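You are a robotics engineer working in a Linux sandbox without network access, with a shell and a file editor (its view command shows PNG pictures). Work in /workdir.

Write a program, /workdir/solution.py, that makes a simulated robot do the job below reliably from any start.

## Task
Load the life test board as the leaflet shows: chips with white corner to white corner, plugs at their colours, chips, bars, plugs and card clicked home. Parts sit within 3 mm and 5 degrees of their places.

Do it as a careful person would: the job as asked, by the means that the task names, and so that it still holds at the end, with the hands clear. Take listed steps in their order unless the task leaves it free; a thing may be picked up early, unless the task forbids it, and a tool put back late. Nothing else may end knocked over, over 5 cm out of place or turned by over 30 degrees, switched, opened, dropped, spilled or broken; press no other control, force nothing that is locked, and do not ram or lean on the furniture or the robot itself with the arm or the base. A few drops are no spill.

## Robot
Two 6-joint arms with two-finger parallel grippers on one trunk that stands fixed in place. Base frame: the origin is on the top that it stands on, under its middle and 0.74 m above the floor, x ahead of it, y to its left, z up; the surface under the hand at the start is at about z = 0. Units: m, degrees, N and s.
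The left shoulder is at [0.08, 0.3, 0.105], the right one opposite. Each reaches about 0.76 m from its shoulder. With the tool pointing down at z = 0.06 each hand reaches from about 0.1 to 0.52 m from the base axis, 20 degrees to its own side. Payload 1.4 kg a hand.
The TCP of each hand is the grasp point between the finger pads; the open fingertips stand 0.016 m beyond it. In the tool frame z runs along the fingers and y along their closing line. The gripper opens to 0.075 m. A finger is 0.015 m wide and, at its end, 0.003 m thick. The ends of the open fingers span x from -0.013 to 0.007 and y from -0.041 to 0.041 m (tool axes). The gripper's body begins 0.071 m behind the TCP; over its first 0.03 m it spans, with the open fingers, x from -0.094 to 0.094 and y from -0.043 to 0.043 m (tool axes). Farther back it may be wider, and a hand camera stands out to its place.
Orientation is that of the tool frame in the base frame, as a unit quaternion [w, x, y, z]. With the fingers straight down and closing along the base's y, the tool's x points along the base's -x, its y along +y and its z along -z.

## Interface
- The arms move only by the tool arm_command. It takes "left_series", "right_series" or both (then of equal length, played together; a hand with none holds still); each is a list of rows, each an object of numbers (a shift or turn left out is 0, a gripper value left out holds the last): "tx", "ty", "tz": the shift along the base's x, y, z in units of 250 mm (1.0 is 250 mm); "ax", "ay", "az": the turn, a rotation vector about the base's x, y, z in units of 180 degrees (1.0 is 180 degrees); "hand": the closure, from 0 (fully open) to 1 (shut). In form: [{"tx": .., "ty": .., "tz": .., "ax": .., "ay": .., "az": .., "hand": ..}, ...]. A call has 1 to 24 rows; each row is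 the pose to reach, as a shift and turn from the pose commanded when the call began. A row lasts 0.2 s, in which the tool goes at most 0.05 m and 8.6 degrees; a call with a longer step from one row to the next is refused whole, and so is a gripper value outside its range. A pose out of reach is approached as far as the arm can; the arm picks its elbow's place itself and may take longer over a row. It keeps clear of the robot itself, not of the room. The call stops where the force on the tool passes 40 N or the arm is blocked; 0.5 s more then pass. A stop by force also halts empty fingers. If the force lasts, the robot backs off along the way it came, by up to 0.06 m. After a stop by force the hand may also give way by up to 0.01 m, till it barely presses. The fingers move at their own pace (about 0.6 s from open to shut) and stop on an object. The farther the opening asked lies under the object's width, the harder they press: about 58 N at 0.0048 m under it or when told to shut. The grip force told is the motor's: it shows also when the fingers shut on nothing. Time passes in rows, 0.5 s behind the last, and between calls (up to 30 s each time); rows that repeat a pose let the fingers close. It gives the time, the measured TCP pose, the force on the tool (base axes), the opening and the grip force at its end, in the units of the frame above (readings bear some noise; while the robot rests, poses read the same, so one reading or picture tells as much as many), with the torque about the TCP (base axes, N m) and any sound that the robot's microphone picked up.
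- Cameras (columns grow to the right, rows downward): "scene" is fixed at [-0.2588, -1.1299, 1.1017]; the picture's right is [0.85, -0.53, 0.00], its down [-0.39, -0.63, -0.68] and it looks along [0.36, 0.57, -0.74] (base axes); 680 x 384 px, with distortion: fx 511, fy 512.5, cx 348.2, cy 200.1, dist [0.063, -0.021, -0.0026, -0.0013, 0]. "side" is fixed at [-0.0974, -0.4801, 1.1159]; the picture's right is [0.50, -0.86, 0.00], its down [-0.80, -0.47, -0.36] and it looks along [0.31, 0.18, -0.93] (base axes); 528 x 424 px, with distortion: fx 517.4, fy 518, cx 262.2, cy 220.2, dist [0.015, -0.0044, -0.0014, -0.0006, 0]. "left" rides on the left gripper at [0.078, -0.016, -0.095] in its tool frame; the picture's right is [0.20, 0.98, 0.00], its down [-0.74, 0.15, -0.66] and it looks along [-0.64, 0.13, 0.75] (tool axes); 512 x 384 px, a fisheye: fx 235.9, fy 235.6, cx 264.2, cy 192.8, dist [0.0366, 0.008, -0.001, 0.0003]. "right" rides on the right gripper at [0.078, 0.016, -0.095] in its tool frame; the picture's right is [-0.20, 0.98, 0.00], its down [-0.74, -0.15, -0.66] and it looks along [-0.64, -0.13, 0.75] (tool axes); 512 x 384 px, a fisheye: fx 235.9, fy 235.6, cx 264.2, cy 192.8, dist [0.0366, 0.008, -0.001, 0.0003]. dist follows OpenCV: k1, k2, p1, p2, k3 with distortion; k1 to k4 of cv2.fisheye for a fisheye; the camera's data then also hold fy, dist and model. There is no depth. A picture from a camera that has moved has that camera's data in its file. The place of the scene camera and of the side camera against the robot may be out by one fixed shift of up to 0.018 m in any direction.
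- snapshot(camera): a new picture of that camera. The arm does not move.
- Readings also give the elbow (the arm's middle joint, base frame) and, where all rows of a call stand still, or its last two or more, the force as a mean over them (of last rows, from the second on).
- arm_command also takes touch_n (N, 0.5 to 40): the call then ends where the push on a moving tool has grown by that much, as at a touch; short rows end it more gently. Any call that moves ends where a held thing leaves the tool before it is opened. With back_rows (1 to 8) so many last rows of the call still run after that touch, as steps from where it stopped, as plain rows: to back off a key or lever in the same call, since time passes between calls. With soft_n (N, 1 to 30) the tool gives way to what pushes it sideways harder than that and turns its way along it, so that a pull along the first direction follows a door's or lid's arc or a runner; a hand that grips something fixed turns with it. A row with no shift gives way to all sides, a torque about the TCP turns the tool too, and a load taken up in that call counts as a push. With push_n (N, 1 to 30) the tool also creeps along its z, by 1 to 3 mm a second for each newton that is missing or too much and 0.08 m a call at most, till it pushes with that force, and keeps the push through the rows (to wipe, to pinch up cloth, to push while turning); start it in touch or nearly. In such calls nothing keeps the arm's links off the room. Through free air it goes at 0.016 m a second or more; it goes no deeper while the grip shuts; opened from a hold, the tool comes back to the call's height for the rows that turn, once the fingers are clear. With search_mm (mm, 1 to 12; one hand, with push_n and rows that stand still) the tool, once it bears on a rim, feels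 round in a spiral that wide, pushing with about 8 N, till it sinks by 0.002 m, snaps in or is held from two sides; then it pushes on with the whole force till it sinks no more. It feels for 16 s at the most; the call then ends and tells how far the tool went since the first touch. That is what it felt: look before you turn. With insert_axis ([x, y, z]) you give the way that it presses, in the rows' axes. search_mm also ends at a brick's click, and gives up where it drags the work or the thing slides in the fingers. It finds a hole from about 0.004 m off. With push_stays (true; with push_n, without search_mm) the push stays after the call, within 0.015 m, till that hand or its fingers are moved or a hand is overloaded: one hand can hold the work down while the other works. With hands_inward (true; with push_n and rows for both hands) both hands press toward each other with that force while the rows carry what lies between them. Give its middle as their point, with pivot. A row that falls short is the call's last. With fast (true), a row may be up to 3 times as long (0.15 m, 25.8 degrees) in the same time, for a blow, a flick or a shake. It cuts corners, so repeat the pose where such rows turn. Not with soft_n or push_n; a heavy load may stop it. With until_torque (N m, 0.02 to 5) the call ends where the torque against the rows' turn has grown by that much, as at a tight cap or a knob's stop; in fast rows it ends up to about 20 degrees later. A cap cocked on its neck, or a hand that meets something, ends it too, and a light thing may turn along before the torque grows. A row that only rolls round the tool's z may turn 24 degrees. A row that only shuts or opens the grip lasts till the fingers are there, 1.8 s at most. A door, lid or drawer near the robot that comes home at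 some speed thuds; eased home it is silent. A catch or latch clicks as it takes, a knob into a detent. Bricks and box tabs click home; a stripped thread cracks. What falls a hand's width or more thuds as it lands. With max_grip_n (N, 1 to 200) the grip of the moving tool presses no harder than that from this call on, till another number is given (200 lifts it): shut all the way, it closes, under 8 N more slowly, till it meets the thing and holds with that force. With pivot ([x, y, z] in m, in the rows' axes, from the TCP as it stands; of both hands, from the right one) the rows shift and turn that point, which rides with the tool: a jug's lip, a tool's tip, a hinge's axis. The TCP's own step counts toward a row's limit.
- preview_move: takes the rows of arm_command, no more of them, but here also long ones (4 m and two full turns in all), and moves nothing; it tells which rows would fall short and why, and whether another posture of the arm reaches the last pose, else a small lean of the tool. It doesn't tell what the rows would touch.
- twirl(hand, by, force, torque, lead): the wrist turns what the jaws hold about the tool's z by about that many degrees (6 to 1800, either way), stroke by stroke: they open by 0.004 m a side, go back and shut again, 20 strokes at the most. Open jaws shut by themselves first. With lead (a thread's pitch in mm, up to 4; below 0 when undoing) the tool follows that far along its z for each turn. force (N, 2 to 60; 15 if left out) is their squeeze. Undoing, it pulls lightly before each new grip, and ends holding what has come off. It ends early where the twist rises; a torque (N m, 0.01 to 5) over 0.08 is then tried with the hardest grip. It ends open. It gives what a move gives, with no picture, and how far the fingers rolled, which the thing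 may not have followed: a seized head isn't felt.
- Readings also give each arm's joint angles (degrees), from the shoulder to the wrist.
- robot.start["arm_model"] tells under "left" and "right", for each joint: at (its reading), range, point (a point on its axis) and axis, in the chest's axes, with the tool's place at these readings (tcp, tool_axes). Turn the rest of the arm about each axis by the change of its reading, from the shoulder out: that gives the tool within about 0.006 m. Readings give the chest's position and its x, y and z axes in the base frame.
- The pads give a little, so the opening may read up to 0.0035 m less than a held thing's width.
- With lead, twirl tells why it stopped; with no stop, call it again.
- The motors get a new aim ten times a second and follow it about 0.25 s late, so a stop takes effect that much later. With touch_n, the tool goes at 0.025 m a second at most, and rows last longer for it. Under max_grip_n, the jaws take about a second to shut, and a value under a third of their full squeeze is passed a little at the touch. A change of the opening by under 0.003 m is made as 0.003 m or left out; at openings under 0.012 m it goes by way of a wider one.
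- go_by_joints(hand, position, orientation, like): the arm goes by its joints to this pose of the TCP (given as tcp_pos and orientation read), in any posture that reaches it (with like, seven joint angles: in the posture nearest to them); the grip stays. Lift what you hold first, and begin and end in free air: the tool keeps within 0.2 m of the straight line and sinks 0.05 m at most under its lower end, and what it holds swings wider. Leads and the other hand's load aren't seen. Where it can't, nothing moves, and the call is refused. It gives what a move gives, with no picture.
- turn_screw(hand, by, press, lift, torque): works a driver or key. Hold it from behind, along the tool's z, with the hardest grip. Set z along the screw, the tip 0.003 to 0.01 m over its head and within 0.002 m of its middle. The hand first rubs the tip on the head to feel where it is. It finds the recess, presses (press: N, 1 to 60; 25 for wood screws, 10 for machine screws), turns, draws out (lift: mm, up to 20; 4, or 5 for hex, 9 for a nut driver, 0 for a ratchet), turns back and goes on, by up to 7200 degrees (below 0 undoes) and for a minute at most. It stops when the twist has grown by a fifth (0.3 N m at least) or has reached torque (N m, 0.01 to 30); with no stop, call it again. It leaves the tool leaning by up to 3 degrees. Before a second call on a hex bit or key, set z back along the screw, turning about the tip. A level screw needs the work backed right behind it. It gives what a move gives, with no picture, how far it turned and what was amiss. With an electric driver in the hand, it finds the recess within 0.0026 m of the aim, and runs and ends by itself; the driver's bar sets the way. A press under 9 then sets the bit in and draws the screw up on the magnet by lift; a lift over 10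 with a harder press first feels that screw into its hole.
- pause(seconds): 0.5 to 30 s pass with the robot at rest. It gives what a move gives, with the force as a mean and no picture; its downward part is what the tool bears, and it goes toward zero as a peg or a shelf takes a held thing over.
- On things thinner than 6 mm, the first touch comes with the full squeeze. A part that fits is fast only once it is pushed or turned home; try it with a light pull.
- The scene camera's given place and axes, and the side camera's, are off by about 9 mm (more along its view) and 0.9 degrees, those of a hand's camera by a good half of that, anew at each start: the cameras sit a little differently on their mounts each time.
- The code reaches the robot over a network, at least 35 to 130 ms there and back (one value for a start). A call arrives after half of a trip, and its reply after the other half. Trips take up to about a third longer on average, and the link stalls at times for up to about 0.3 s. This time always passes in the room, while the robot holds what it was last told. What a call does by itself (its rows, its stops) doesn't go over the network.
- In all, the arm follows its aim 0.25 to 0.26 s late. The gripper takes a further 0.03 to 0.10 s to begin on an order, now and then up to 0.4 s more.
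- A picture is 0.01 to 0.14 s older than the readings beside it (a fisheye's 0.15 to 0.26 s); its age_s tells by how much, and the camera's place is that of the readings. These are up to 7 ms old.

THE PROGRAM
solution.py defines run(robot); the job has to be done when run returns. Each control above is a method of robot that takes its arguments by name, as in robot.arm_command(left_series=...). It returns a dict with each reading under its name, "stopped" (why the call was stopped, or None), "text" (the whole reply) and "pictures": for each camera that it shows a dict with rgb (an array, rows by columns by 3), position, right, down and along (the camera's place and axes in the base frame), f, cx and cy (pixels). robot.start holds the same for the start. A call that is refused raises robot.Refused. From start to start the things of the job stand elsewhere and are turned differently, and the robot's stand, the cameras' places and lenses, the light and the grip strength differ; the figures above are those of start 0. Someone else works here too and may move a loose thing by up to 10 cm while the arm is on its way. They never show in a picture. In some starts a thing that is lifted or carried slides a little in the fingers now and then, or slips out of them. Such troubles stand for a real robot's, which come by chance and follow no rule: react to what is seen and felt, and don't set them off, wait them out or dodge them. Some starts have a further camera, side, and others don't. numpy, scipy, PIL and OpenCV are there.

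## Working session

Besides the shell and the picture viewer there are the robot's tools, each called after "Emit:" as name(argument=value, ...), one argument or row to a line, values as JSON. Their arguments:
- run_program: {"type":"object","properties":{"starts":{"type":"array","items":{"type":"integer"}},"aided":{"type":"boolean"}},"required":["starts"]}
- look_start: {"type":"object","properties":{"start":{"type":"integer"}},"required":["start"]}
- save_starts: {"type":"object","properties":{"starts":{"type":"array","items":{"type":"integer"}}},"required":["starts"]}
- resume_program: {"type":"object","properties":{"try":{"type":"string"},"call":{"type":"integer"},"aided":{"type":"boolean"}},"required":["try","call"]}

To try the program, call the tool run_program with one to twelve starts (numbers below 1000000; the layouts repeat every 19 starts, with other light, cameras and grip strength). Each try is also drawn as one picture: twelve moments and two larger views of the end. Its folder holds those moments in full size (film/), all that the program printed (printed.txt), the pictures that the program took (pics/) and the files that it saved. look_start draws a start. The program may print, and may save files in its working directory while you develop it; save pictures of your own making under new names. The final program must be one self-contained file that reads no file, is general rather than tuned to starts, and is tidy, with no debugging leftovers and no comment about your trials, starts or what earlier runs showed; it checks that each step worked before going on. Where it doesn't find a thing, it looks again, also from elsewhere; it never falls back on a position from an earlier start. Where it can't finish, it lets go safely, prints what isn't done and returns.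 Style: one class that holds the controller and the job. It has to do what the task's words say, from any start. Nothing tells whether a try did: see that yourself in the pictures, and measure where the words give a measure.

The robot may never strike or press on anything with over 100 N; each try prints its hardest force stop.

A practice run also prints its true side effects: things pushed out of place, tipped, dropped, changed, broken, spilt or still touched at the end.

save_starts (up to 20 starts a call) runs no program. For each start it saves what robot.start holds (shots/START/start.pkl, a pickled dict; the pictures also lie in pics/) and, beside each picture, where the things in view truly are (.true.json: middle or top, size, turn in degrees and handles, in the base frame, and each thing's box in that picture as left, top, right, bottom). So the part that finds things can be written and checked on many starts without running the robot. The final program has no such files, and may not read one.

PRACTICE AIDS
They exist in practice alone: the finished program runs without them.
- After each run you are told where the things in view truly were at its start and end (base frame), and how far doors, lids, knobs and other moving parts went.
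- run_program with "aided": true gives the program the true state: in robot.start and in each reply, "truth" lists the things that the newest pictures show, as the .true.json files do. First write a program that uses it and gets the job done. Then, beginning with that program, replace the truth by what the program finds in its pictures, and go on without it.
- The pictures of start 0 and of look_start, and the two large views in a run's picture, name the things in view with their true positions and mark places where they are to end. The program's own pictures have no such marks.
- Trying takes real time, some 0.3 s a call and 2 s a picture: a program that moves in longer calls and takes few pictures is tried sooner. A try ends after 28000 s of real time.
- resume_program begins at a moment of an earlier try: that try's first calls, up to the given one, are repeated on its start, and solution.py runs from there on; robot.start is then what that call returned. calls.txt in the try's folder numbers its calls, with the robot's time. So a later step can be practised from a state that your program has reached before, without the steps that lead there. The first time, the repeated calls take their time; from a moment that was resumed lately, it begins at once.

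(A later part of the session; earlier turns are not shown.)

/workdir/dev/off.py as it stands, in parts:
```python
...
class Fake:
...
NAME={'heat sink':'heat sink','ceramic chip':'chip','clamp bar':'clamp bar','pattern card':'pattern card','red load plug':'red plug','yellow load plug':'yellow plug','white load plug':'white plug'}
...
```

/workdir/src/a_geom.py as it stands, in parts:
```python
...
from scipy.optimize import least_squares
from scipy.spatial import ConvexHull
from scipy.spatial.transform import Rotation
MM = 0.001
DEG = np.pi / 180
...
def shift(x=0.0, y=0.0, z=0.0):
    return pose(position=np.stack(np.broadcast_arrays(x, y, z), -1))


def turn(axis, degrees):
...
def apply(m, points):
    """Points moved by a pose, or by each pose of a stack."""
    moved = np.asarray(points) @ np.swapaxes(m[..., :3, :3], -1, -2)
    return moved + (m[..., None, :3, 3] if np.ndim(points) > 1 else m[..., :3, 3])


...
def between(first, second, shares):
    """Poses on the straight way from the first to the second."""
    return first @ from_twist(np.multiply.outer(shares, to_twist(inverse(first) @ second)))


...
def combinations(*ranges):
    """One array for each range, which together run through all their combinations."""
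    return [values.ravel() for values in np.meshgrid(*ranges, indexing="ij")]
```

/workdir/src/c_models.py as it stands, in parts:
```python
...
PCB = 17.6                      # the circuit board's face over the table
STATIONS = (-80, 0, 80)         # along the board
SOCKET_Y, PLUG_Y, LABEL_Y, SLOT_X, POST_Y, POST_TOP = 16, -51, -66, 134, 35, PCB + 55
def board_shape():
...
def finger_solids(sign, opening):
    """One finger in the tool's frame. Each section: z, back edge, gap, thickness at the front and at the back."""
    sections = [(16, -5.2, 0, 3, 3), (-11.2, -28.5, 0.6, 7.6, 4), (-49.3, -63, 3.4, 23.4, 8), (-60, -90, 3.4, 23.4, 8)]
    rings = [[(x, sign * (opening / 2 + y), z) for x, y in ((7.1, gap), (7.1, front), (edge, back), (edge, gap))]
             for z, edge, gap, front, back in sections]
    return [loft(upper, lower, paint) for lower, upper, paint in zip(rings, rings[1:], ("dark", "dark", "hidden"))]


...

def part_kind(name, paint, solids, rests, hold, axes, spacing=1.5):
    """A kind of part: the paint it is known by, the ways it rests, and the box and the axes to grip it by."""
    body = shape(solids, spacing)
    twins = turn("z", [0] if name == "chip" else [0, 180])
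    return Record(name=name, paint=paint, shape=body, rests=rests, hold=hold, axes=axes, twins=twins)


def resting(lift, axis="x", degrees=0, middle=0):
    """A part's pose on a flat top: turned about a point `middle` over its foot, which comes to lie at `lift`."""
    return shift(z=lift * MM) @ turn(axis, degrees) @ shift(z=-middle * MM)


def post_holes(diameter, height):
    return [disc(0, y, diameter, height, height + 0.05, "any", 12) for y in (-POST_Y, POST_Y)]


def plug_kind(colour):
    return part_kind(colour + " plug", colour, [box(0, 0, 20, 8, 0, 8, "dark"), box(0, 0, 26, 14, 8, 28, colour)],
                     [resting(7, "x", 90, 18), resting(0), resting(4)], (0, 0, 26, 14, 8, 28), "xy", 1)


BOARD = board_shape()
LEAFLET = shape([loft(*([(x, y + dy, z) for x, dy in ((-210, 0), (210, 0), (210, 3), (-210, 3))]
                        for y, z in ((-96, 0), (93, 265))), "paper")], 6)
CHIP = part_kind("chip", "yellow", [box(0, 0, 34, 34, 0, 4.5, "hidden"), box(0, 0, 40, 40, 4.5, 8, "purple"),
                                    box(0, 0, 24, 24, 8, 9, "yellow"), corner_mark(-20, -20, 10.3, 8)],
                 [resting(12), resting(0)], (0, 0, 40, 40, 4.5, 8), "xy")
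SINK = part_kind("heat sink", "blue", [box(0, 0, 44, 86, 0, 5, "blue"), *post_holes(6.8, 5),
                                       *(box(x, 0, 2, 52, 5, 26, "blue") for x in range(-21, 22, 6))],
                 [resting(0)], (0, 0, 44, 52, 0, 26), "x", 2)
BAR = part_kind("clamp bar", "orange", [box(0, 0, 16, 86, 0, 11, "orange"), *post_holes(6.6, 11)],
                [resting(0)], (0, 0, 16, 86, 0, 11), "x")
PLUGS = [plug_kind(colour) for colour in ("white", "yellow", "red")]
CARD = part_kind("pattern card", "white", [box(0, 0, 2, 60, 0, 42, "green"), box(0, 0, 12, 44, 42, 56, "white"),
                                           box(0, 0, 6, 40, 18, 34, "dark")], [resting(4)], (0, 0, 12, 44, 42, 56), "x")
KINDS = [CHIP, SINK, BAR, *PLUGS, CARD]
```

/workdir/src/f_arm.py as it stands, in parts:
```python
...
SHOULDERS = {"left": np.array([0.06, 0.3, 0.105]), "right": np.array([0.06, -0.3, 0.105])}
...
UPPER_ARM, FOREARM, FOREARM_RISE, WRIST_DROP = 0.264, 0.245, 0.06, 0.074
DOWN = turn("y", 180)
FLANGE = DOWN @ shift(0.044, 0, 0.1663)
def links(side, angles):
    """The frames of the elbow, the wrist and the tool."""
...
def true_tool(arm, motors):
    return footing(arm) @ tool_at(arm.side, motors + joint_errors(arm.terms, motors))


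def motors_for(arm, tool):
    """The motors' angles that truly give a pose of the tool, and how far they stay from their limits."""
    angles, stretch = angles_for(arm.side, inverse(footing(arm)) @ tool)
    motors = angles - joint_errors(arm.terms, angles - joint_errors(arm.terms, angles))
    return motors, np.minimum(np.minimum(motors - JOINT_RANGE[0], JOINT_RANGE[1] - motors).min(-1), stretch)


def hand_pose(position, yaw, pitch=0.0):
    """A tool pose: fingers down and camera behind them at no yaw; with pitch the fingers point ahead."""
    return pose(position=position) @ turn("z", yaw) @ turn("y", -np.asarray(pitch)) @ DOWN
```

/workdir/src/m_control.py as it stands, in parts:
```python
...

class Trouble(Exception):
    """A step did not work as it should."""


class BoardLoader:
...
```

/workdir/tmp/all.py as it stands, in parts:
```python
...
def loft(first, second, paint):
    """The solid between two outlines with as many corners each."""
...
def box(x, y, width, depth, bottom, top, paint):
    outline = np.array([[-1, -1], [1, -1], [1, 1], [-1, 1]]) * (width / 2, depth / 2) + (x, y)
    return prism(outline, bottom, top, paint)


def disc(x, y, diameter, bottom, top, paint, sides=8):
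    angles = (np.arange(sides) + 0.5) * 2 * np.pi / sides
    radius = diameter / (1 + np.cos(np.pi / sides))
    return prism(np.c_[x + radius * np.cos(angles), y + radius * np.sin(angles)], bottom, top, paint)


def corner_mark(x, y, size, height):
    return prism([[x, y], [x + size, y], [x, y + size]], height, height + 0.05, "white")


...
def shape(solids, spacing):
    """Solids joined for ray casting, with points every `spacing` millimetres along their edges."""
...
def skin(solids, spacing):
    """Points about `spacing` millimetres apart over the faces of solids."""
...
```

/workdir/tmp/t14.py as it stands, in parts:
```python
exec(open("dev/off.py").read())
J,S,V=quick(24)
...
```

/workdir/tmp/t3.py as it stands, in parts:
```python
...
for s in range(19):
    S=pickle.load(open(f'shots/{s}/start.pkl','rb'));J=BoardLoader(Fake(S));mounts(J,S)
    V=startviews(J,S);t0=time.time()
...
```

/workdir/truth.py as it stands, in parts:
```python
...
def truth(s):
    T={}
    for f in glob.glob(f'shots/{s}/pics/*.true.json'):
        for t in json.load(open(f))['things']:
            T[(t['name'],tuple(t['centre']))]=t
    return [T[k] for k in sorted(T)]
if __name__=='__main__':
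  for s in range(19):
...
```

View /workdir/tmp/a.png

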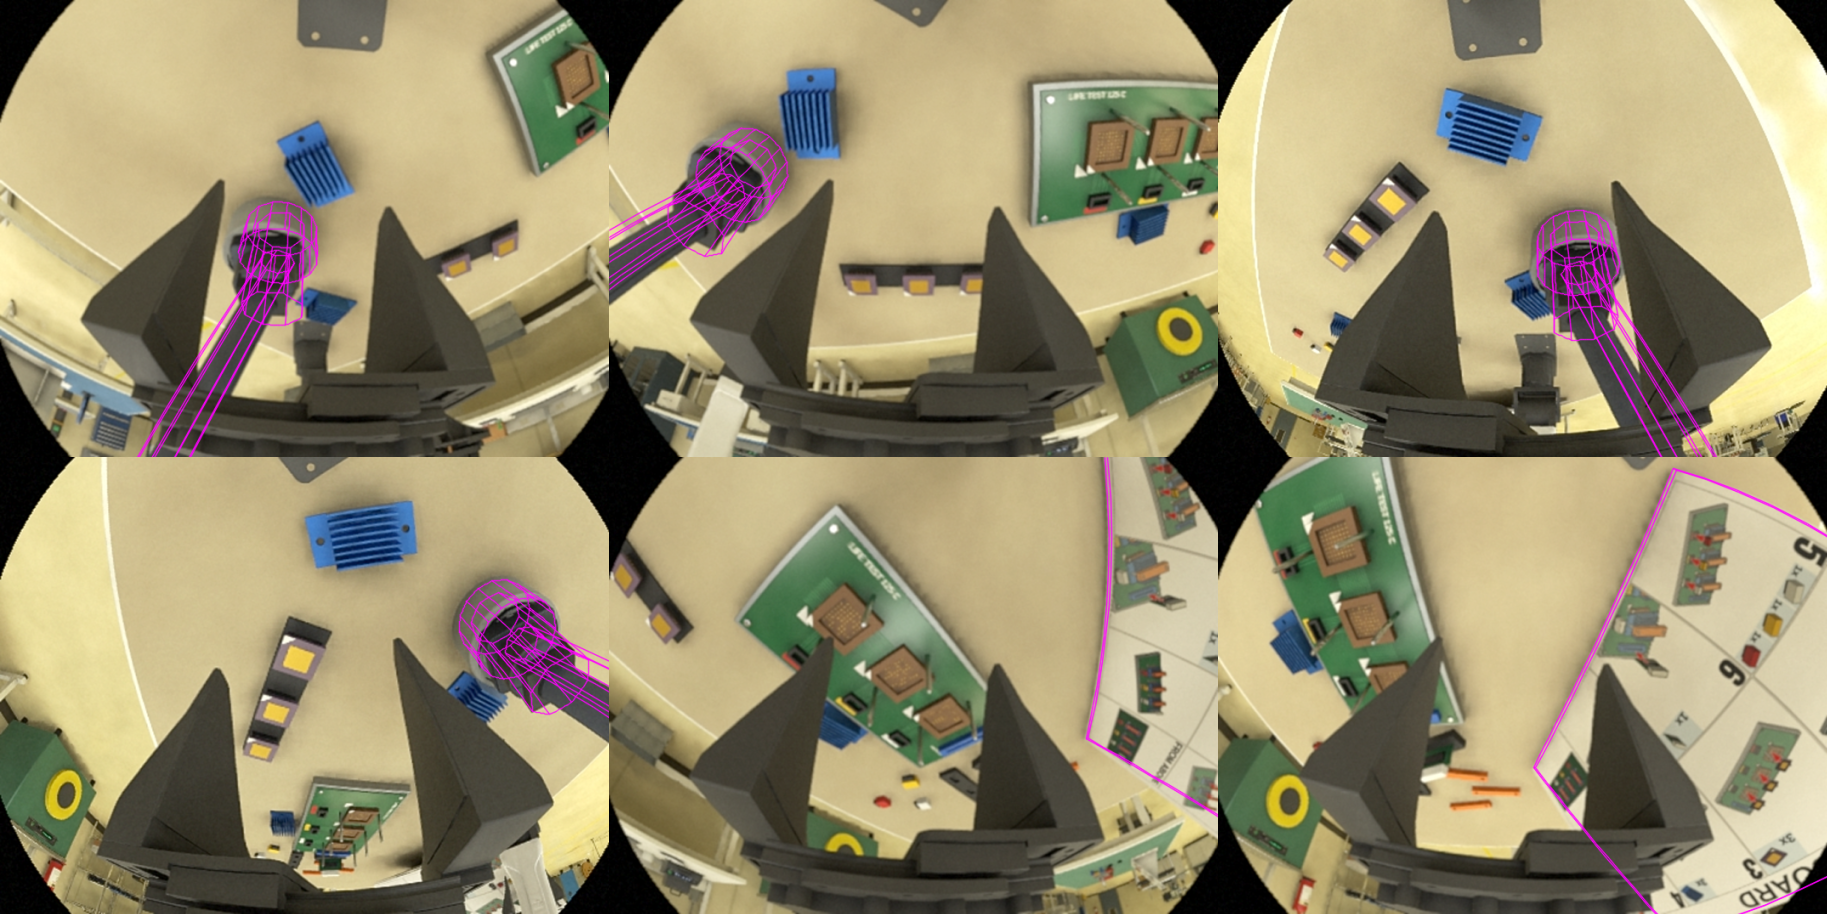

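```bash
cd /workdir && cut -c1-260 runs/006_start12/printed.txt | tail -22; echo; cut -c1-260 runs/008_start12/printed.txt | head -40; sed -n 1,200p dev/e6.py | head -40
```

```text
left_ft_torque: [-0.01, -0.02, 0.0
up cmd [ 300. -550.   30.] pos [ 300.9 -551.5   14.8] e [-0.12 -0.21 -3.14  4.58 -0.42 -0.04] F [1.9, -0.6, 16.3] [0.05, 0.12, 0.0] 85.0
search cmd [ 300. -550.   30.] pos [ 302.2 -549.7   15.2] e [-0.51  0.13 -3.53  4.97 -0.77 -1.25] F [-1.6, 0.8, 7.1] [0.04, 0.0, 0.04] 101.8
t: 101.8
left_tcp_pos: [0.3003, 0.2873, 0.1361]
left_orientation: [0.007, 0.008, 1.0, -0.008]
left_wrist_force: [0.1, 0.2, 0.0]
left_mean force: [0.0, -0.07, 0.0]
left_ft_torque: [0.04, -0.03, 0.03]
left_width: 0.0749
left_finger_force: 0.0
left_joint angles: [2.2, 2.0, 0.0, 100.0, 77.3, 89.1, 1.3]
 04, 0.0, 0.04]
right_width: 0.0
right_finger_force: 38.5
right_joint angles: [-42.8, 27.8, 0.0, 95.0, 55.6, 90.7, -22.0]
right_elbow: [0.165, -0.397, 0.3391]
right joints allow a turn about the tool's z of: [150.0, -90.0]
the right tool went since the first touch: [-0.0001, 0.0, 0.0]
chest position: [-0.0001, 0.0, 0.105]
chest axes: [[1.0, 0.0, 0.0001], [0.0, 1.0, -0.0001], [-0.0001, 0.0001, 1.0]]
up cmd [ 300. -550.   30.] pos [ 302.2 -549.7   15.2] e [-0.45  0.07 -3.44  4.88 -0.67 -1.31] F [-1.8, 0.4, 6.6] [0.04, -0.01, 0.01] 102.6

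gbj 1.0 None [-0.31 -0.35  0.44 -0.35  0.19 -0.56]
gbj 0.7999999999999998 None [-0.28 -0.31  0.4  -0.36  0.19 -0.53]
STOP stopped in row 18 (right hand): the force on the tool changed by as much as was asked; the commanded pose now lies on the row's line, as far along as the tool got
-25 z 0.0209 down in tool [-0.41   0.009  0.912] [0.6, 0.5, 0.5] [0.05, -0.02, -0.02]
STOP stopped in row 18 (right hand): the force on the tool changed by as much as was asked; the commanded pose now lies on the row's line, as far along as the tool got
-35 z 0.0224 down in tool [-0.578 -0.012  0.816] [-0.1, -0.3, -1.0] [-0.04, 0.03, -0.04]
STOP stopped in row 15 (right hand): the force on the tool changed by as much as was asked; the commanded pose now lies on the row's line, as far along as the tool got
-45 z 0.0318 down in tool [-0.705  0.007  0.709] [-0.2, 1.6, 0.6] [0.0, -0.04, 0.0]
STOP stopped in row 11 (right hand): the force on the tool changed by as much as was asked; the commanded pose now lies on the row's line, as far along as the tool got
-55 z 0.0509 down in tool [-0.821 -0.008  0.57 ] [-0.6, -0.4, -0.1] [0.0, 0.06, 0.05]
def run(robot):
    d=Dev(robot)
    R='right';L='left'
    q=lambda a: ik(a,d.pose(a))
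    d.go(R,tool((.30,-.29,.14)));d.go(L,tool((.30,.29,.14)))
    out=[]
    def gbj(M):
        w=Rot.from_matrix(M[:3,:3]).as_quat()
        t=d.r['t']
        d.r=robot.go_by_joints(hand=R,position=[float(x) for x in M[:3,3]],orientation=[float(x) for x in (w[3],*w[:3])])
        d.cmd[R]=M;print('gbj',d.r['t']-t,d.r['stopped'],(ik(R,M)-q(R)).round(2))
    M=tool((.26,-.33,.09),10,0)
    gbj(M);gbj(M)
    q0=ik(R,M)
    seq=list(np.arange(0,1.5,.15))+list(np.arange(1.5,-1.5,-.15))+list(np.arange(-1.5,1.51,.15))+list(np.arange(1.5,-1.5,-.5))+list(np.arange(-1.5,1.51,.5))
    for a in seq:
        c=q0+a*np.array([.7,1,1,1,1,1]);d.play(R,[fk(R,c)]);out.append((c-q0,q(R)-q0,np.delete(d.r['right_joint angles'],2)-q0))
    for k in range(3):
        d.r=robot.pause(seconds=2);out.append((c-q0,q(R)-q0,np.delete(d.r['right_joint angles'],2)-q0))
    for k in range(4):
        d.play(R,[fk(R,c)]);out.append((c-q0,q(R)-q0,np.delete(d.r['right_joint angles'],2)-q0))
    pickle.dump(out,open('ramp.pkl','wb'))
    for pitch in (-25,-35,-45,-55):
        a=-68;rr=.36
        p=np.array([.06+rr*np.cos(np.radians(a)),-.3+rr*np.sin(np.radians(a)),.08])
        M=tool(p,a+90,pitch,0);M2=M.copy();M2[2,3]=0.0
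        if not(ok(ik(R,M)) and ok(ik(R,M2))): print('skip',pitch,ik(R,M),ik(R,M2));continue
        d.goj(R,M,hand=.65)
        d.play(R,d.line(M,M2,.004),touch_n=4)
        P=d.pose(R)
        print(pitch,'z',P[2,3].round(4),'down in tool',(-P[2,:3]).round(3),d.r['right_wrist_force'],d.r['right_ft_torque'])
        d.go(R,M)
```

```bash
cd /workdir && grep -E "^(hover|down|up|touch|still|push|search|STOP)" runs/006_start12/printed.txt | cut -c1-190 | tail -14; grep -n "def play" -A16 dev/lib0.py
```

```text
down cmd [ 300. -550.    9.] pos [ 300.9 -551.    16.1] e [-0.31  0.68  0.69 -0.87 -0.77 -0.34] F [0.2, -1.8, 4.4] [0.01, -0.04, 0.01] 70.0
down cmd [ 300. -550.    6.] pos [ 300.7 -551.2   15.6] e [-0.27  0.87  0.99 -1.37 -0.77 -0.3 ] F [0.3, 0.3, 4.7] [-0.03, -0.03, 0.0] 70.8
down cmd [ 300. -550.    3.] pos [ 301.1 -550.9   15.5] e [-0.34  1.08  1.38 -1.96 -0.77 -0.37] F [-0.3, -0.8, 7.3] [0.01, -0.06, 0.0] 71.6
down cmd [ 300. -550.   -0.] pos [ 300.8 -551.1   15.5] e [-0.29  1.34  1.71 -2.54 -0.77 -0.32] F [0.7, 0.0, 10.0] [-0.04, -0.04, 0.02] 72.4
up cmd [ 300. -550.   30.] pos [ 298.3 -548.9   22.7] e [-0.23 -0.66 -0.89  0.91 -0.69 -0.38] F [-0.4, 0.3, -1.3] [0.0, 0.01, -0.03] 73.5
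STOP stopped in row 7 (right hand): the force on the tool changed by as much as was asked; the commanded pose now lies on the row's line, as far along as the tool got
touch cmd [ 300.  -550.9   16.4] pos [ 300.  -550.9   16.4] e [0. 0. 0. 0. 0. 0.] F [0.8, -0.2, 1.8] [0.01, 0.05, 0.0] 75.4
still cmd [ 300.  -550.9   16.4] pos [ 299.9 -550.6   16.7] e [-0.01 -0.07  0.15 -0.24  0.03 -0.01] F [2.2, -1.2, 0.3] [-0.03, 0.05, -0.05] 76.4
push5 cmd [ 300.  -550.9   16.4] pos [ 301.1 -552.    15.7] e [-0.01 -0.23  0.2   0.18 -0.03 -0.01] F [1.3, -1.3, 7.8] [0.04, 0.02, 0.0] 79.0
push15 cmd [ 300.  -550.9   16.4] pos [ 301.  -551.9   14.8] e [-0.02 -0.12 -0.16  0.59 -0.07 -0.02] F [2.7, -0.9, 14.4] [0.06, 0.08, 0.02] 81.5
push25 cmd [ 300.  -550.9   16.4] pos [ 300.7 -551.7   13.7] e [-0.    0.49 -1.25  1.74 -0.04  0.  ] F [1.1, -0.3, 22.5] [0.12, 0.15, 0.02] 84.2
up cmd [ 300. -550.   30.] pos [ 300.9 -551.5   14.8] e [-0.12 -0.21 -3.14  4.58 -0.42 -0.04] F [1.9, -0.6, 16.3] [0.05, 0.12, 0.0] 85.0
search cmd [ 300. -550.   30.] pos [ 302.2 -549.7   15.2] e [-0.51  0.13 -3.53  4.97 -0.77 -1.25] F [-1.6, 0.8, 7.1] [0.04, 0.0, 0.04] 101.8
up cmd [ 300. -550.   30.] pos [ 302.2 -549.7   15.2] e [-0.45  0.07 -3.44  4.88 -0.67 -1.31] F [-1.8, 0.4, 6.6] [0.04, -0.01, 0.01] 102.6
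41:    def play(s,a,poses,hand=None,**k):
42-        while poses:
43-            part,poses=poses[:24],poses[24:]
44-            C=s.cmd[a]; rows=[]
45-            for M in part:
46-                row=dict(zip(['tx','ty','tz','ax','ay','az'],map(float,np.r_[(M[:3,3]-C[:3,3])/.25,Rot.from_matrix(M[:3,:3]@C[:3,:3].T).as_rotvec()/np.pi])))
47-                if hand is not None: row['hand']=hand
48-                rows.append(row)
49-            s.r=s.robot.arm_command(**{a+'_series':rows},**k)
50-            s.cmd[a]=part[-1]
51-            if s.r['stopped']:
52-                print('STOP',s.r['stopped']); s.cmd[a]=s.pose(a); return False
53-        return True
54-    def line(s,A,B,step=.03,ang=7):
55-        d=B[:3,3]-A[:3,3]; w=Rot.from_matrix(B[:3,:3]@A[:3,:3].T).as_rotvec()
56-        n=int(max(1,np.ceil(np.linalg.norm(d)/step),np.ceil(np.degrees(np.linalg.norm(w))/ang)))
57-        return [T(Rot.from_rotvec(w*i/n).as_matrix()@A[:3,:3],A[:3,3]+d*i/n) for i in range(1,n+1)]
```

```bash
cd /workdir && cat > src/g_map.py <<'E'
# ---------------------------------------------------------------- what stands in the way

CELL, MAP_CORNER, MAP_SIZE = 2 * MM, np.array([-0.4, -1.0]), (620, 1000)
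FREE, UNSEEN, TAKEN = 1, 0, -1      # what is known of a cell of the table
HOLDER_TOP = 12 * MM                # the height of whatever else takes a cell
MAST = [disc(0, 0, 96, 0, 45, "dark", 16), disc(0, 0, 60, 0, 110, "dark"), box(-110, 0, 250, 40, 0, 900, "dark")]
OWN_FOOT = [disc(0, 0, 110, 0, 160, "dark", 16)]
LEAFLET_STEPS = [box(0, 10 * step, 436, 208 - 20 * step, 0, 28 * (step + 1), "paper") for step in range(10)]
HAND_BULK = np.float32(skin([box(-42, 0, 110, 88, -110, -66, "dark"), box(-87, 0, 20, 88, -66, -56, "dark"),
                             disc(-44, 0, 80, -270, -110, "dark"), box(40, 0, 64, 50, -110, -80, "dark"),
                             box(83, 0, 24, 56, -125, -101, "dark")], 24))


@lru_cache(maxsize=None)
def finger_skin(opening, spacing=5):
    return np.float32(skin(finger_solids(1, opening) + finger_solids(-1, opening), spacing))


def cells(points):
    index = ((points[..., :2] - np.float32(MAP_CORNER)) / CELL).astype(np.int32)
    return np.clip(index[..., 0], 0, MAP_SIZE[0] - 1), np.clip(index[..., 1], 0, MAP_SIZE[1] - 1)


def cell_points(height=0.0):
    x, y = np.meshgrid(*(MAP_CORNER[k] + CELL * (np.arange(MAP_SIZE[k]) + 0.5) for k in (0, 1)), indexing="ij")
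    return np.float32(np.stack([x, y, np.full(MAP_SIZE, height)], -1))


def paint_cells(grid, points, value):
    """Fills the cells under the hull of points."""
    cv2.fillConvexPoly(grid, cv2.convexHull(np.c_[cells(points)[::-1]]), float(value))
    return grid


def height_maps(ground, lumps):
    """The height of things over each cell, widened by 2, 14 and 30 mm. Each lump is the corners of a solid."""
    heights = np.float32(ground == TAKEN) * np.float32(HOLDER_TOP)
    for corners in sorted(lumps, key=lambda corners: corners[:, 2].max()):
        paint_cells(heights, corners, corners[:, 2].max())
    widened = []
    for step in range(15):
        heights = cv2.dilate(heights, cv2.getStructuringElement(cv2.MORPH_CROSS if step % 2 else cv2.MORPH_RECT, (3, 3)))
        widened.append(heights)
    return Record(tight=widened[0], wide=widened[6], far=widened[14])


def clearance(tools, points, heights):
    """For each pose of a stack, how high the lowest of the points stays over the things under it."""
    least = np.zeros(len(tools))
    for first in range(0, len(tools), 2000):
        moved = apply(np.float32(tools[first:first + 2000]), points)
        least[first:first + 2000] = (moved[..., 2] - heights[cells(moved)]).min(-1)
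    return least


def arm_lumps(arm, motors):
    """An idle arm as columns."""
    elbow, wrist, tool = links(arm.side, motors)
    post = disc(0, 0, 130, 0, 900, "dark").corners
    joints = [SHOULDERS[arm.side], elbow[:3, 3], wrist[:3, 3]]
    return [np.r_[post + a, post + b] for a, b in zip(joints, joints[1:])] + [
        apply(tool, np.r_[HAND_BULK, finger_skin(75)]) + (0, 0, 0.5)]


def work_costs(arm, tools, openings, maps, lift=0.035):
    """What it costs to come down to poses of the tool and work there; infinite where the arm can't."""
    openings, costs = np.broadcast_to(openings, tools.shape[:-2]), np.full(tools.shape[:-2], np.inf)
    able = (tools[..., 2, 2] < -0.5) & (np.linalg.norm(tools[..., :3, 3] - SHOULDERS[arm.side], axis=-1) < 0.72)
    motors, spare = motors_for(arm, tools[able])
    spare = np.minimum(spare, motors_for(arm, shift(z=lift) @ tools[able])[1] + 1)
    able[able] = spare > 2
    tools, openings, motors, spare = tools[able], openings[able], motors[spare > 2], spare[spare > 2]
    room, tips = clearance(tools, HAND_BULK, maps.wide), np.zeros(len(tools))
    wrists = links(arm.side, motors)[1]
    room = np.minimum(room, clearance(wrists, np.float32([[0, 0, -0.03], [-0.06, 0, -0.03]]), maps.far))
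    for opening in np.unique(openings):
        chosen = (openings == opening) & (room > 3 * MM)
        tips[chosen] = clearance(tools[chosen], finger_skin(round(opening), 5 if len(tools) < 3000 else 40), maps.tight)
    tilt = np.arccos(-tools[:, 2, 2].clip(-1, 1)) / DEG
    price = (tilt / 30) ** 2 + 4 / spare + 6 * MM / np.maximum(room, MM) + (motors[:, 5] / 150) ** 2
    price[tips > MM] += 0.5 * (clearance(tools[tips > MM], HAND_BULK, maps.far) < 0)
    costs[able] = np.where(tips > MM, price, np.inf)
    return costs


def way_cost(arm, start, end, reach, maps):
    """The price of passing near things on a straight move of the joints. `reach` are the fingers' and load's points."""
    tools = true_tool(arm, np.linspace(start, end, int(np.abs(end - start).max() / 1.5) + 2))
    if min(clearance(tools, reach, maps.tight).min(), clearance(tools, HAND_BULK, maps.tight).min()) < -MM:
        return np.inf
    points = np.r_[reach, HAND_BULK]
    return (np.clip(20 - clearance(tools, points, maps.wide) / MM, 0, 40) * 0.5
            + np.clip(15 - clearance(tools, points, maps.far) / MM, 0, 40) * 0.05).sum()


def route(arm, start, goal, reach, maps):
    """The postures to pass on the cheapest way to a goal, or None."""
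    swing, radius, roll = combinations(np.arange(-140, 141, 20), (0.2, 0.3), (start[5], goal[5], 0))
    tools = [hand_pose(ring_point(arm.side, swing, radius, TRAVEL_HEIGHT), swing - roll)]
    for end in true_tool(arm, np.array([start, goal])):
        level = hand_pose(end[:3, 3], np.arctan2(-end[0, 1], end[1, 1]) / DEG)
        tools += [shift(z=np.array([0.02, 0.04, 0.07, 0.1])) @ tool for tool in (end, between(end, level, 0.5), level)]
    tools = np.concatenate(tools)
    motors, spare = motors_for(arm, tools)
    nodes = np.r_[[start, goal], motors[(spare > 1) & (clearance(tools, np.r_[reach, HAND_BULK], maps.wide) > 0)]]
    costs = np.linalg.norm((nodes[:, None] - nodes) * (1, 1, 1, 0.6, 0.5, 0.4), axis=-1) + 5
    checked = np.zeros(costs.shape, bool)
    while True:
        before, path = dijkstra(costs, indices=1, return_predecessors=True)[1], [0]
        while path[-1] > 1 or len(path) == 1:
            path.append(before[path[-1]])
        if path[-1] < 0:
            return None
        unchecked = [(i, j) for i, j in zip(path, path[1:]) if not checked[i, j]]
        if not unchecked:
            return nodes[path[1:]]
        for i, j in unchecked:
            costs[i, j] = costs[j, i] = costs[i, j] + way_cost(arm, nodes[i], nodes[j], reach, maps)
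            checked[i, j] = checked[j, i] = True


E
python - <<'E'
s=open('src/a_geom.py').read()
s=s.replace("from scipy.spatial import ConvexHull","from scipy.sparse.csgraph import dijkstra\nfrom scipy.spatial import ConvexHull")
open('src/a_geom.py','w').write(s)
s=open('src/f_arm.py').read()
s=s.replace('''DOWN = turn("y", 180)''','''JOINT_STIFFNESS = np.array([80, 80, 80, 10, 10, 10]) * DEG      # N m for a degree
TRAVEL_HEIGHT = 0.15
DOWN = turn("y", 180)''')
s+='''def ring_point(side, swing, radius, height):
    """A point at a bearing and a distance from an arm's foot."""
    return (shift(*SHOULDERS[side][:2], height) @ turn("z", swing) @ shift(radius))[..., :3, 3]


'''
open('src/f_arm.py','w').write(s)

s=open('src/c_models.py').read()
a=s.index('def part_kind'); b=s.index('def resting')
s=s[:a]+'''def part_kind(name, paint, solids, rests, seats, widths, height, depths, slides=(0,), tilt=42, entry=0):
    """A kind of part: the paint it is known by, the ways it rests, its seats on the board and the ways to grip it.

    It is gripped across `widths` (by yaw), with the fingertips one of `depths` beyond a point at `height`.
    The fingers let it into its seat but for `entry`.
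    """
    yaw, back, pitch, depth, slide = combinations(list(widths), (0, 180), np.arange(-16, 17) * 6.9, depths, slides)
    grips = (turn("z", yaw) @ shift(slide * MM, 0, height * MM) @ turn("z", back) @ turn("y", 180 - pitch)
             @ shift(-MM, 0, (depth - 16) * MM))
    chosen = np.abs(pitch) < tilt
    twins = turn("z", [0] if name == "chip" else [0, 180])
    return Record(name=name, paint=paint, shape=shape(solids, 1.5), rests=rests, twins=twins, entry=entry * MM,
                  seats=[shift(x * MM, y * MM, (PCB + z) * MM) for x, y, z in seats], skin=np.float32(skin(solids, 8)),
                  grips=grips[chosen], widths=np.array([widths[key] for key in yaw[chosen]]),
                  prices=(0.15 * (max(depths) - depth) + np.abs(slide) / 30)[chosen])


'''+s[b:]
a=s.index('def plug_kind')
s=s[:a]+'''def plug_kind(colour):
    return part_kind(colour + " plug", colour, [box(0, 0, 20, 8, 0, 8, "dark"), box(0, 0, 26, 14, 8, 28, colour)],
                     [resting(7, "x", 90, 18), resting(0), resting(4)], [(x, PLUG_Y, 0) for x in STATIONS],
                     widths={90: 26, 0: 14}, height=21, depths=(0.5, 4, 8), tilt=112)


BOARD = board_shape()
LEAFLET = shape([loft(*([(x, y + dy, z) for x, dy in ((-210, 0), (210, 0), (210, 3), (-210, 3))]
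                        for y, z in ((-96, 0), (93, 265))), "paper")], 6)
CHIP = part_kind("chip", "yellow", [box(0, 0, 34, 34, 0, 4.5, "hidden"), box(0, 0, 40, 40, 4.5, 8, "purple"),
                                    box(0, 0, 24, 24, 8, 9, "yellow"), corner_mark(-20, -20, 10.3, 8)],
                 [resting(12), resting(0)], [(x, SOCKET_Y, 4.5) for x in STATIONS],
                 widths={90: 40, 0: 40}, height=6, depths=(3.5, 1.5), entry=3.5)
SINK = part_kind("heat sink", "blue", [box(0, 0, 44, 86, 0, 5, "blue"), *post_holes(6.8, 5),
                                       *(box(x, 0, 2, 52, 5, 26, "blue") for x in range(-21, 22, 6))],
                 [resting(0)], [(x, SOCKET_Y, 13.5) for x in STATIONS], widths={90: 44}, height=16, depths=(8,))
BAR = part_kind("clamp bar", "orange", [box(0, 0, 16, 86, 0, 11, "orange"), *post_holes(6.6, 11)],
                [resting(0)], [(x, SOCKET_Y, 39.5) for x in STATIONS],
                widths={90: 16}, height=7, depths=(4, 1.5), slides=(0, -14, 14))
PLUGS = [plug_kind(colour) for colour in ("white", "yellow", "red")]
CARD = part_kind("pattern card", "white", [box(0, 0, 2, 60, 0, 42, "green"), box(0, 0, 12, 44, 42, 56, "white"),
                                           box(0, 0, 6, 40, 18, 34, "dark")],
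                 [resting(4)], [(SLOT_X, SOCKET_Y, 0)], widths={90: 12}, height=50, depths=(7,), tilt=56)
KINDS = [CHIP, SINK, BAR, *PLUGS, CARD]


'''
open('src/c_models.py','w').write(s)
E
cat > src/o_plan.py <<'E'
    # ------------------------------------------------------------ planning

    def lumps(self, moving=None):
        """The solids of everything on the table but the arms and the part that is being moved."""
        groups = [(MAST, np.eye(4)), (BOARD.solids, self.board), (LEAFLET_STEPS, self.leaflet)]
        groups += [(part.kind.shape.solids, part.place) for part in self.parts if part is not moving]
        return [apply(place, solid.corners) for solids, place in groups if place is not None for solid in solids]

    def maps(self, arm, moving=None, parked=True):
        """What stands in an arm's way, with the other arm parked or where it is."""
        other = self.arms[arm is self.arms[0]]
        foot = [solid.corners + (*SHOULDERS[arm.side][:2], 0) for solid in OWN_FOOT]
        idle = arm_lumps(other, other.parking if parked else self.motors(other))
        return height_maps(self.ground, self.lumps(moving) + foot + idle)

    def free_places(self, part):
        """Poses for a part on bare table, well inside the area that the job's things stand on."""
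        heights = height_maps(self.ground, self.lumps(part)).tight
        bare = paint_cells(np.zeros(MAP_SIZE, np.uint8), self.work_area, 1) & (self.ground == FREE) & (heights == 0)
        room = cv2.distanceTransform(bare, cv2.DIST_L2, 5) * CELL
        x, y = combinations(np.arange(0.05, 0.55, 0.035), np.arange(-0.7, 0.7, 0.035))
        spots = np.c_[x, y][room[cells(np.c_[x, y])] > np.abs(part.kind.skin[:, :2]).max() + 0.022]
        rests = np.array([rest for rest in part.kind.rests if apply(rest, part.kind.skin)[:, 2].min() < MM])
        spots = spots[np.argsort(np.linalg.norm(spots - self.board[:2, 3], axis=1))[:70]]
        yaws = turn("z", np.arange(0, 360, 30))
        return (shift(*spots.T)[:, None, None] @ yaws[:, None] @ rests).reshape(-1, 4, 4)

    def plan(self, part, seats):
        """The next move of a part: the arm, the grip, and a seat or a place on the table to regrip it at."""
        kind, maps = part.kind, [self.maps(arm, part) for arm in self.arms]

        def costs(places, gap):
            tools = places[..., None, :, :] @ kind.grips
            return np.array([work_costs(arm, tools, kind.widths + gap, its) for arm, its in zip(self.arms, maps)])

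        places = (np.array(seats)[:, None] @ kind.twins).reshape(-1, 4, 4)
        picks = costs(part.place, PICK_GAP)[:, None] + kind.prices
        onward = seated = 2 * costs(self.board @ shift(z=kind.entry) @ places, RELEASE_GAP)
        spots = self.free_places(part) if (picks + onward).min() > REGRIP_PRICE else []
        if len(spots):
            holds = costs(spots, PICK_GAP)
            detours = 2 * np.linalg.norm(spots[:, :3, 3] - (part.place + self.board)[:3, 3] / 2, axis=1)
            for _ in range(2):
                rest_of_way = (holds + kind.prices + onward.min(1, keepdims=True)).min((0, 2)) + detours + REGRIP_PRICE
                onward = np.concatenate([seated, holds + rest_of_way[:, None]], 1)
        total = picks + onward
        side, place, grip = np.unravel_index(total.argmin(), total.shape)
        seat = places[place] if place < len(places) else None
        return Record(price=total.min(), arm=self.arms[side], grip=kind.grips[grip], width=kind.widths[grip], seat=seat,
                      place=spots[place - len(places)] if seat is None else self.board @ seat)

E
python - <<'E'
s=open('/workdir/src/m_control.py').read()
s=s.replace('''class Trouble(Exception):''','''PICK_GAP, RELEASE_GAP = 18, 8       # millimetres by which the fingers stand wider than the part
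REGRIP_PRICE = 4


class Trouble(Exception):''')
open('/workdir/src/m_control.py','w').write(s)
E
cat > tmp/t15.py <<'E'
exec(open("dev/off.py").read())
K={k.name:k for k in KINDS}
BO={5:(.36,.276,45),6:(.24,-.05,-90),12:(.24,-.05,-90),10:(.24,-.2,-90),13:(.24,-.2,-90),11:(.2,.2,-90),14:(.2,.2,-90),15:(.2,.2,-90)}
LF={5:(.218,.593,24),12:(.523,.053,-89),13:(.538,-.077,-92)}
def world(s):
    S=pickle.load(open(f'shots/{s}/start.pkl','rb'));J=BoardLoader(Fake(S))
    x,y,a=BO.get(s,(.24,-.35,-90));J.board=shift(x,y)@turn('z',a)
    J.ground[:]=FREE;pts=[]
    if s in LF: J.leaflet=shift(*LF[s][:2])@turn('z',LF[s][2])
    for t in truth(s):
        P=shift(*t['centre'][:2])@turn('z',t['yaw'])
        if 'leaf' in t['name']: J.leaflet=P;continue
        pts.append(t['centre'])
        if t['name'] in NAME:
            k=K[NAME[t['name']]];rest=k.rests[0] if 'plug' not in k.name else k.rests[0]@shift(z=.004) if t['tilt'] else k.rests[2]
            J.parts.append(Record(kind=k,place=P@rest,seat=None))
        else:
            g=paint_cells(np.zeros(MAP_SIZE,np.uint8),apply(P,box(0,0,*np.array(t['size'][:2])*1000,0,1,'dark').corners),1);J.ground[g>0]=TAKEN
    J.work_area=np.r_[pts,apply(J.board,BOARD.corners),list(SHOULDERS.values())]
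    for a in J.arms:
        sw=(90 if a.side=='left' else -90) if not(s==5 and a.side=='left') else 10
        a.parking=motors_for(a,hand_pose(ring_point(a.side,sw,.19,.155),sw))[0]
    return J
def tilt(T): return round(np.arccos(np.clip(-T[2,2],-1,1))/DEG)
if __name__=='__main__':
  for s in map(int,sys.argv[1:]):
    J=world(s);t0=time.time();out=[]
    for k in KINDS:
        seats=list(k.seats) if 'plug' not in k.name else [k.seats[['red','yellow','white'].index(k.paint)]]
        for p in [p for p in J.parts if p.kind is k]:
            txt=k.name[:2]+':'
            for step in range(5):
                m=J.plan(p,seats)
                if not np.isfinite(m.price): txt+='FAIL';break
                txt+=f"{m.arm.side[0].upper()}{tilt(p.place@m.grip)}>{tilt(m.place@m.grip)}"+(f"({m.price:.0f})" if step==0 else '')
                p.place=m.place
                if m.seat is not None:
                    p.seat=m.seat;seats=[x for x in seats if np.abs(x-m.seat)[:3,3].max()>.01];break
            out.append(txt)
    print(s,' '.join(out),f'[{time.time()-t0:.0f}s]',flush=True)
E
(python tmp/t15.py 0 1 2 3 4 5 6 7 8 9 > tmp/o1.txt 2>&1 & python tmp/t15.py 10 11 12 13 14 15 16 17 18 > tmp/o2.txt 2>&1; wait); cat tmp/o1.txt tmp/o2.txt
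```

```text
0 ch:R0>0(1) ch:R0>0(1) ch:R0>0(1) he:R0>0(1) he:R14>14(2) he:R0>0(1) cl:R21>21(3) cl:R7>7(1) cl:R7>7(1) wh:R0>0(16)R49>41 ye:R0>0(19)R49>41R0>0 re:R49>41(15)R14>14 pa:R7>7(1) [17s]
1 ch:R0>0(2) ch:R0>0(1) ch:R0>0(1) he:R0>0(1) he:R7>7(1) he:R0>0(1) cl:R14>14(5) cl:R7>7(1) cl:R7>7(1) wh:R35>55(12) ye:R35>55(15)R0>0 re:R0>0(20)R35>55R14>14 pa:R7>7(1) [11s]
2 ch:R0>0(1) ch:R0>0(1) ch:R0>0(1) he:R7>7(1) he:R28>28(4) he:R14>14(3) cl:R7>7(1) cl:R7>7(1) cl:R14>14(5) wh:R49>41(10) ye:FAIL re:R49>41(14)R14>14 pa:R7>7(1) [9s]
3 ch:R0>0(1) ch:R0>0(1) ch:R0>0(1) he:R7>7(1) he:R7>7(1) he:R7>7(1) cl:FAIL cl:R7>7(1) cl:FAIL wh:R0>0(1) ye:R0>0(19)L49>41R0>0 re:R7>7(22)R35>55R14>14 pa:R0>0(1) [8s]
4 ch:R0>0(1) ch:R0>0(1) ch:R0>0(1) he:R0>0(1) he:R0>0(1) he:R14>14(2) cl:R0>0(1) cl:R21>21(3) cl:R21>21(4) wh:R0>0(1) ye:R49>41(15)R0>0 re:R0>0(20)R35>55R14>14 pa:R7>7(1) [9s]
5 ch:L0>0(1) ch:L0>0(1) ch:L0>0(1) he:L7>7(3) he:L7>7(2) he:FAIL cl:FAIL cl:FAIL cl:FAIL wh:FAIL ye:L20>20(20)R49>41L0>0 re:FAIL pa:L14>14(2) [12s]
6 ch:L0>0(2) ch:L7>7(2) ch:R14>14(4) he:L0>0(1) he:L7>7(2) he:R7>7(1) cl:R0>0(1) cl:R14>14(2) cl:R7>7(2) wh:FAIL ye:R49>41(15)R0>0 re:R7>7(19)R49>41R7>7 pa:R0>0(1) [9s]
7 ch:R0>0(1) ch:R0>0(1) ch:R0>0(1) he:R7>7(2) he:R7>7(1) he:R0>0(1) cl:R7>7(1) cl:R7>7(1) cl:R14>14(2) wh:R49>41(10) ye:R0>0(2) re:R7>7(20)R49>41R14>14 pa:R7>7(1) [9s]
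8 ch:R0>0(1) ch:R0>0(1) ch:R0>0(1) he:R0>0(1) he:R7>7(1) he:FAIL cl:R7>7(1) cl:R0>0(1) cl:FAIL wh:R0>0(15)R49>41 ye:R0>0(3) re:R0>0(4) pa:R0>0(1) [7s]
9 ch:R0>0(1) ch:R0>0(1) ch:R0>0(1) he:R21>21(3) he:R0>0(1) he:R7>7(1) cl:R7>7(1) cl:R7>7(1) cl:R21>21(3) wh:R0>0(16)R49>41 ye:R35>55(14)R0>0 re:R7>7(4) pa:R7>7(1) [10s]
10 ch:R0>0(1) ch:R0>0(1) ch:L14>14(3) he:R7>7(1) he:R7>7(1) he:R14>14(2) cl:R7>7(1) cl:R0>0(1) cl:R7>7(1) wh:R35>55(16)R0>0 ye:FAIL re:R35>55(12) pa:R0>0(1) [8s]
11 ch:L0>0(1) ch:L0>0(1) ch:L14>14(2) he:L0>0(1) he:L0>0(2) he:L7>7(2) cl:L0>0(1) cl:R7>7(3) cl:R0>0(7)L7>7 wh:R49>41(12) ye:L35>55(15)L0>0 re:FAIL pa:L0>0(1) [7s]
12 ch:L0>0(1) ch:L0>0(2) ch:L14>14(7)R0>0 he:L7>7(1) he:R7>7(1) he:L14>14(2) cl:R0>0(1) cl:R7>7(1) cl:R7>7(2) wh:FAIL ye:R35>55(14)R0>0 re:R0>0(19)R49>41R0>0 pa:R0>0(1) [13s]
13 ch:R14>14(3) ch:R0>0(1) ch:L14>14(3) he:L14>14(3) he:R7>7(1) he:FAIL cl:R7>7(1) cl:R0>0(1) cl:R7>7(3) wh:R0>0(4) ye:FAIL re:R0>0(1) pa:R0>0(1) [3s]
14 ch:L0>0(1) ch:L0>0(1) ch:L14>14(2) he:L0>0(1) he:L0>0(1) he:L7>7(6)L7>7 cl:R14>14(3) cl:L0>0(2) cl:L7>7(4) wh:R49>41(11) ye:L7>7(20)R49>41L0>0 re:FAIL pa:L7>7(1) [14s]
15 ch:L0>0(1) ch:L0>0(1) ch:L14>14(2) he:L0>0(1) he:L0>0(1) he:L7>7(2) cl:L0>0(2) cl:L7>7(1) cl:R0>0(6)L0>0 wh:FAIL ye:R14>14(21)R49>41L0>0 re:FAIL pa:L7>7(1) [13s]
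16 ch:R0>0(1) ch:R0>0(1) ch:R0>0(1) he:R0>0(2) he:R14>14(2) he:R0>0(1) cl:R14>14(2) cl:R0>0(1) cl:R34>34(10)R7>7 wh:R35>55(12) ye:R49>41(14)R0>0 re:R14>14(22)R35>55R14>14 pa:R0>0(1) [13s]
17 ch:R7>7(2) ch:R0>0(1) ch:R0>0(1) he:R0>0(1) he:R7>7(1) he:R7>7(1) cl:R35>35(9) cl:R14>14(3) cl:R7>7(1) wh:R7>7(16)R49>41 ye:R0>0(2) re:R49>41(15)R14>14 pa:R7>7(1) [10s]
18 ch:R0>0(1) ch:R0>0(1) ch:R0>0(1) he:FAIL he:R7>7(1) he:R14>14(2) cl:R0>0(2) cl:R7>7(1) cl:R0>0(1) wh:R0>0(15)R49>41 ye:R35>55(15)R0>0 re:R0>0(20)R35>55R14>14 pa:R7>7(1) [17s]
```

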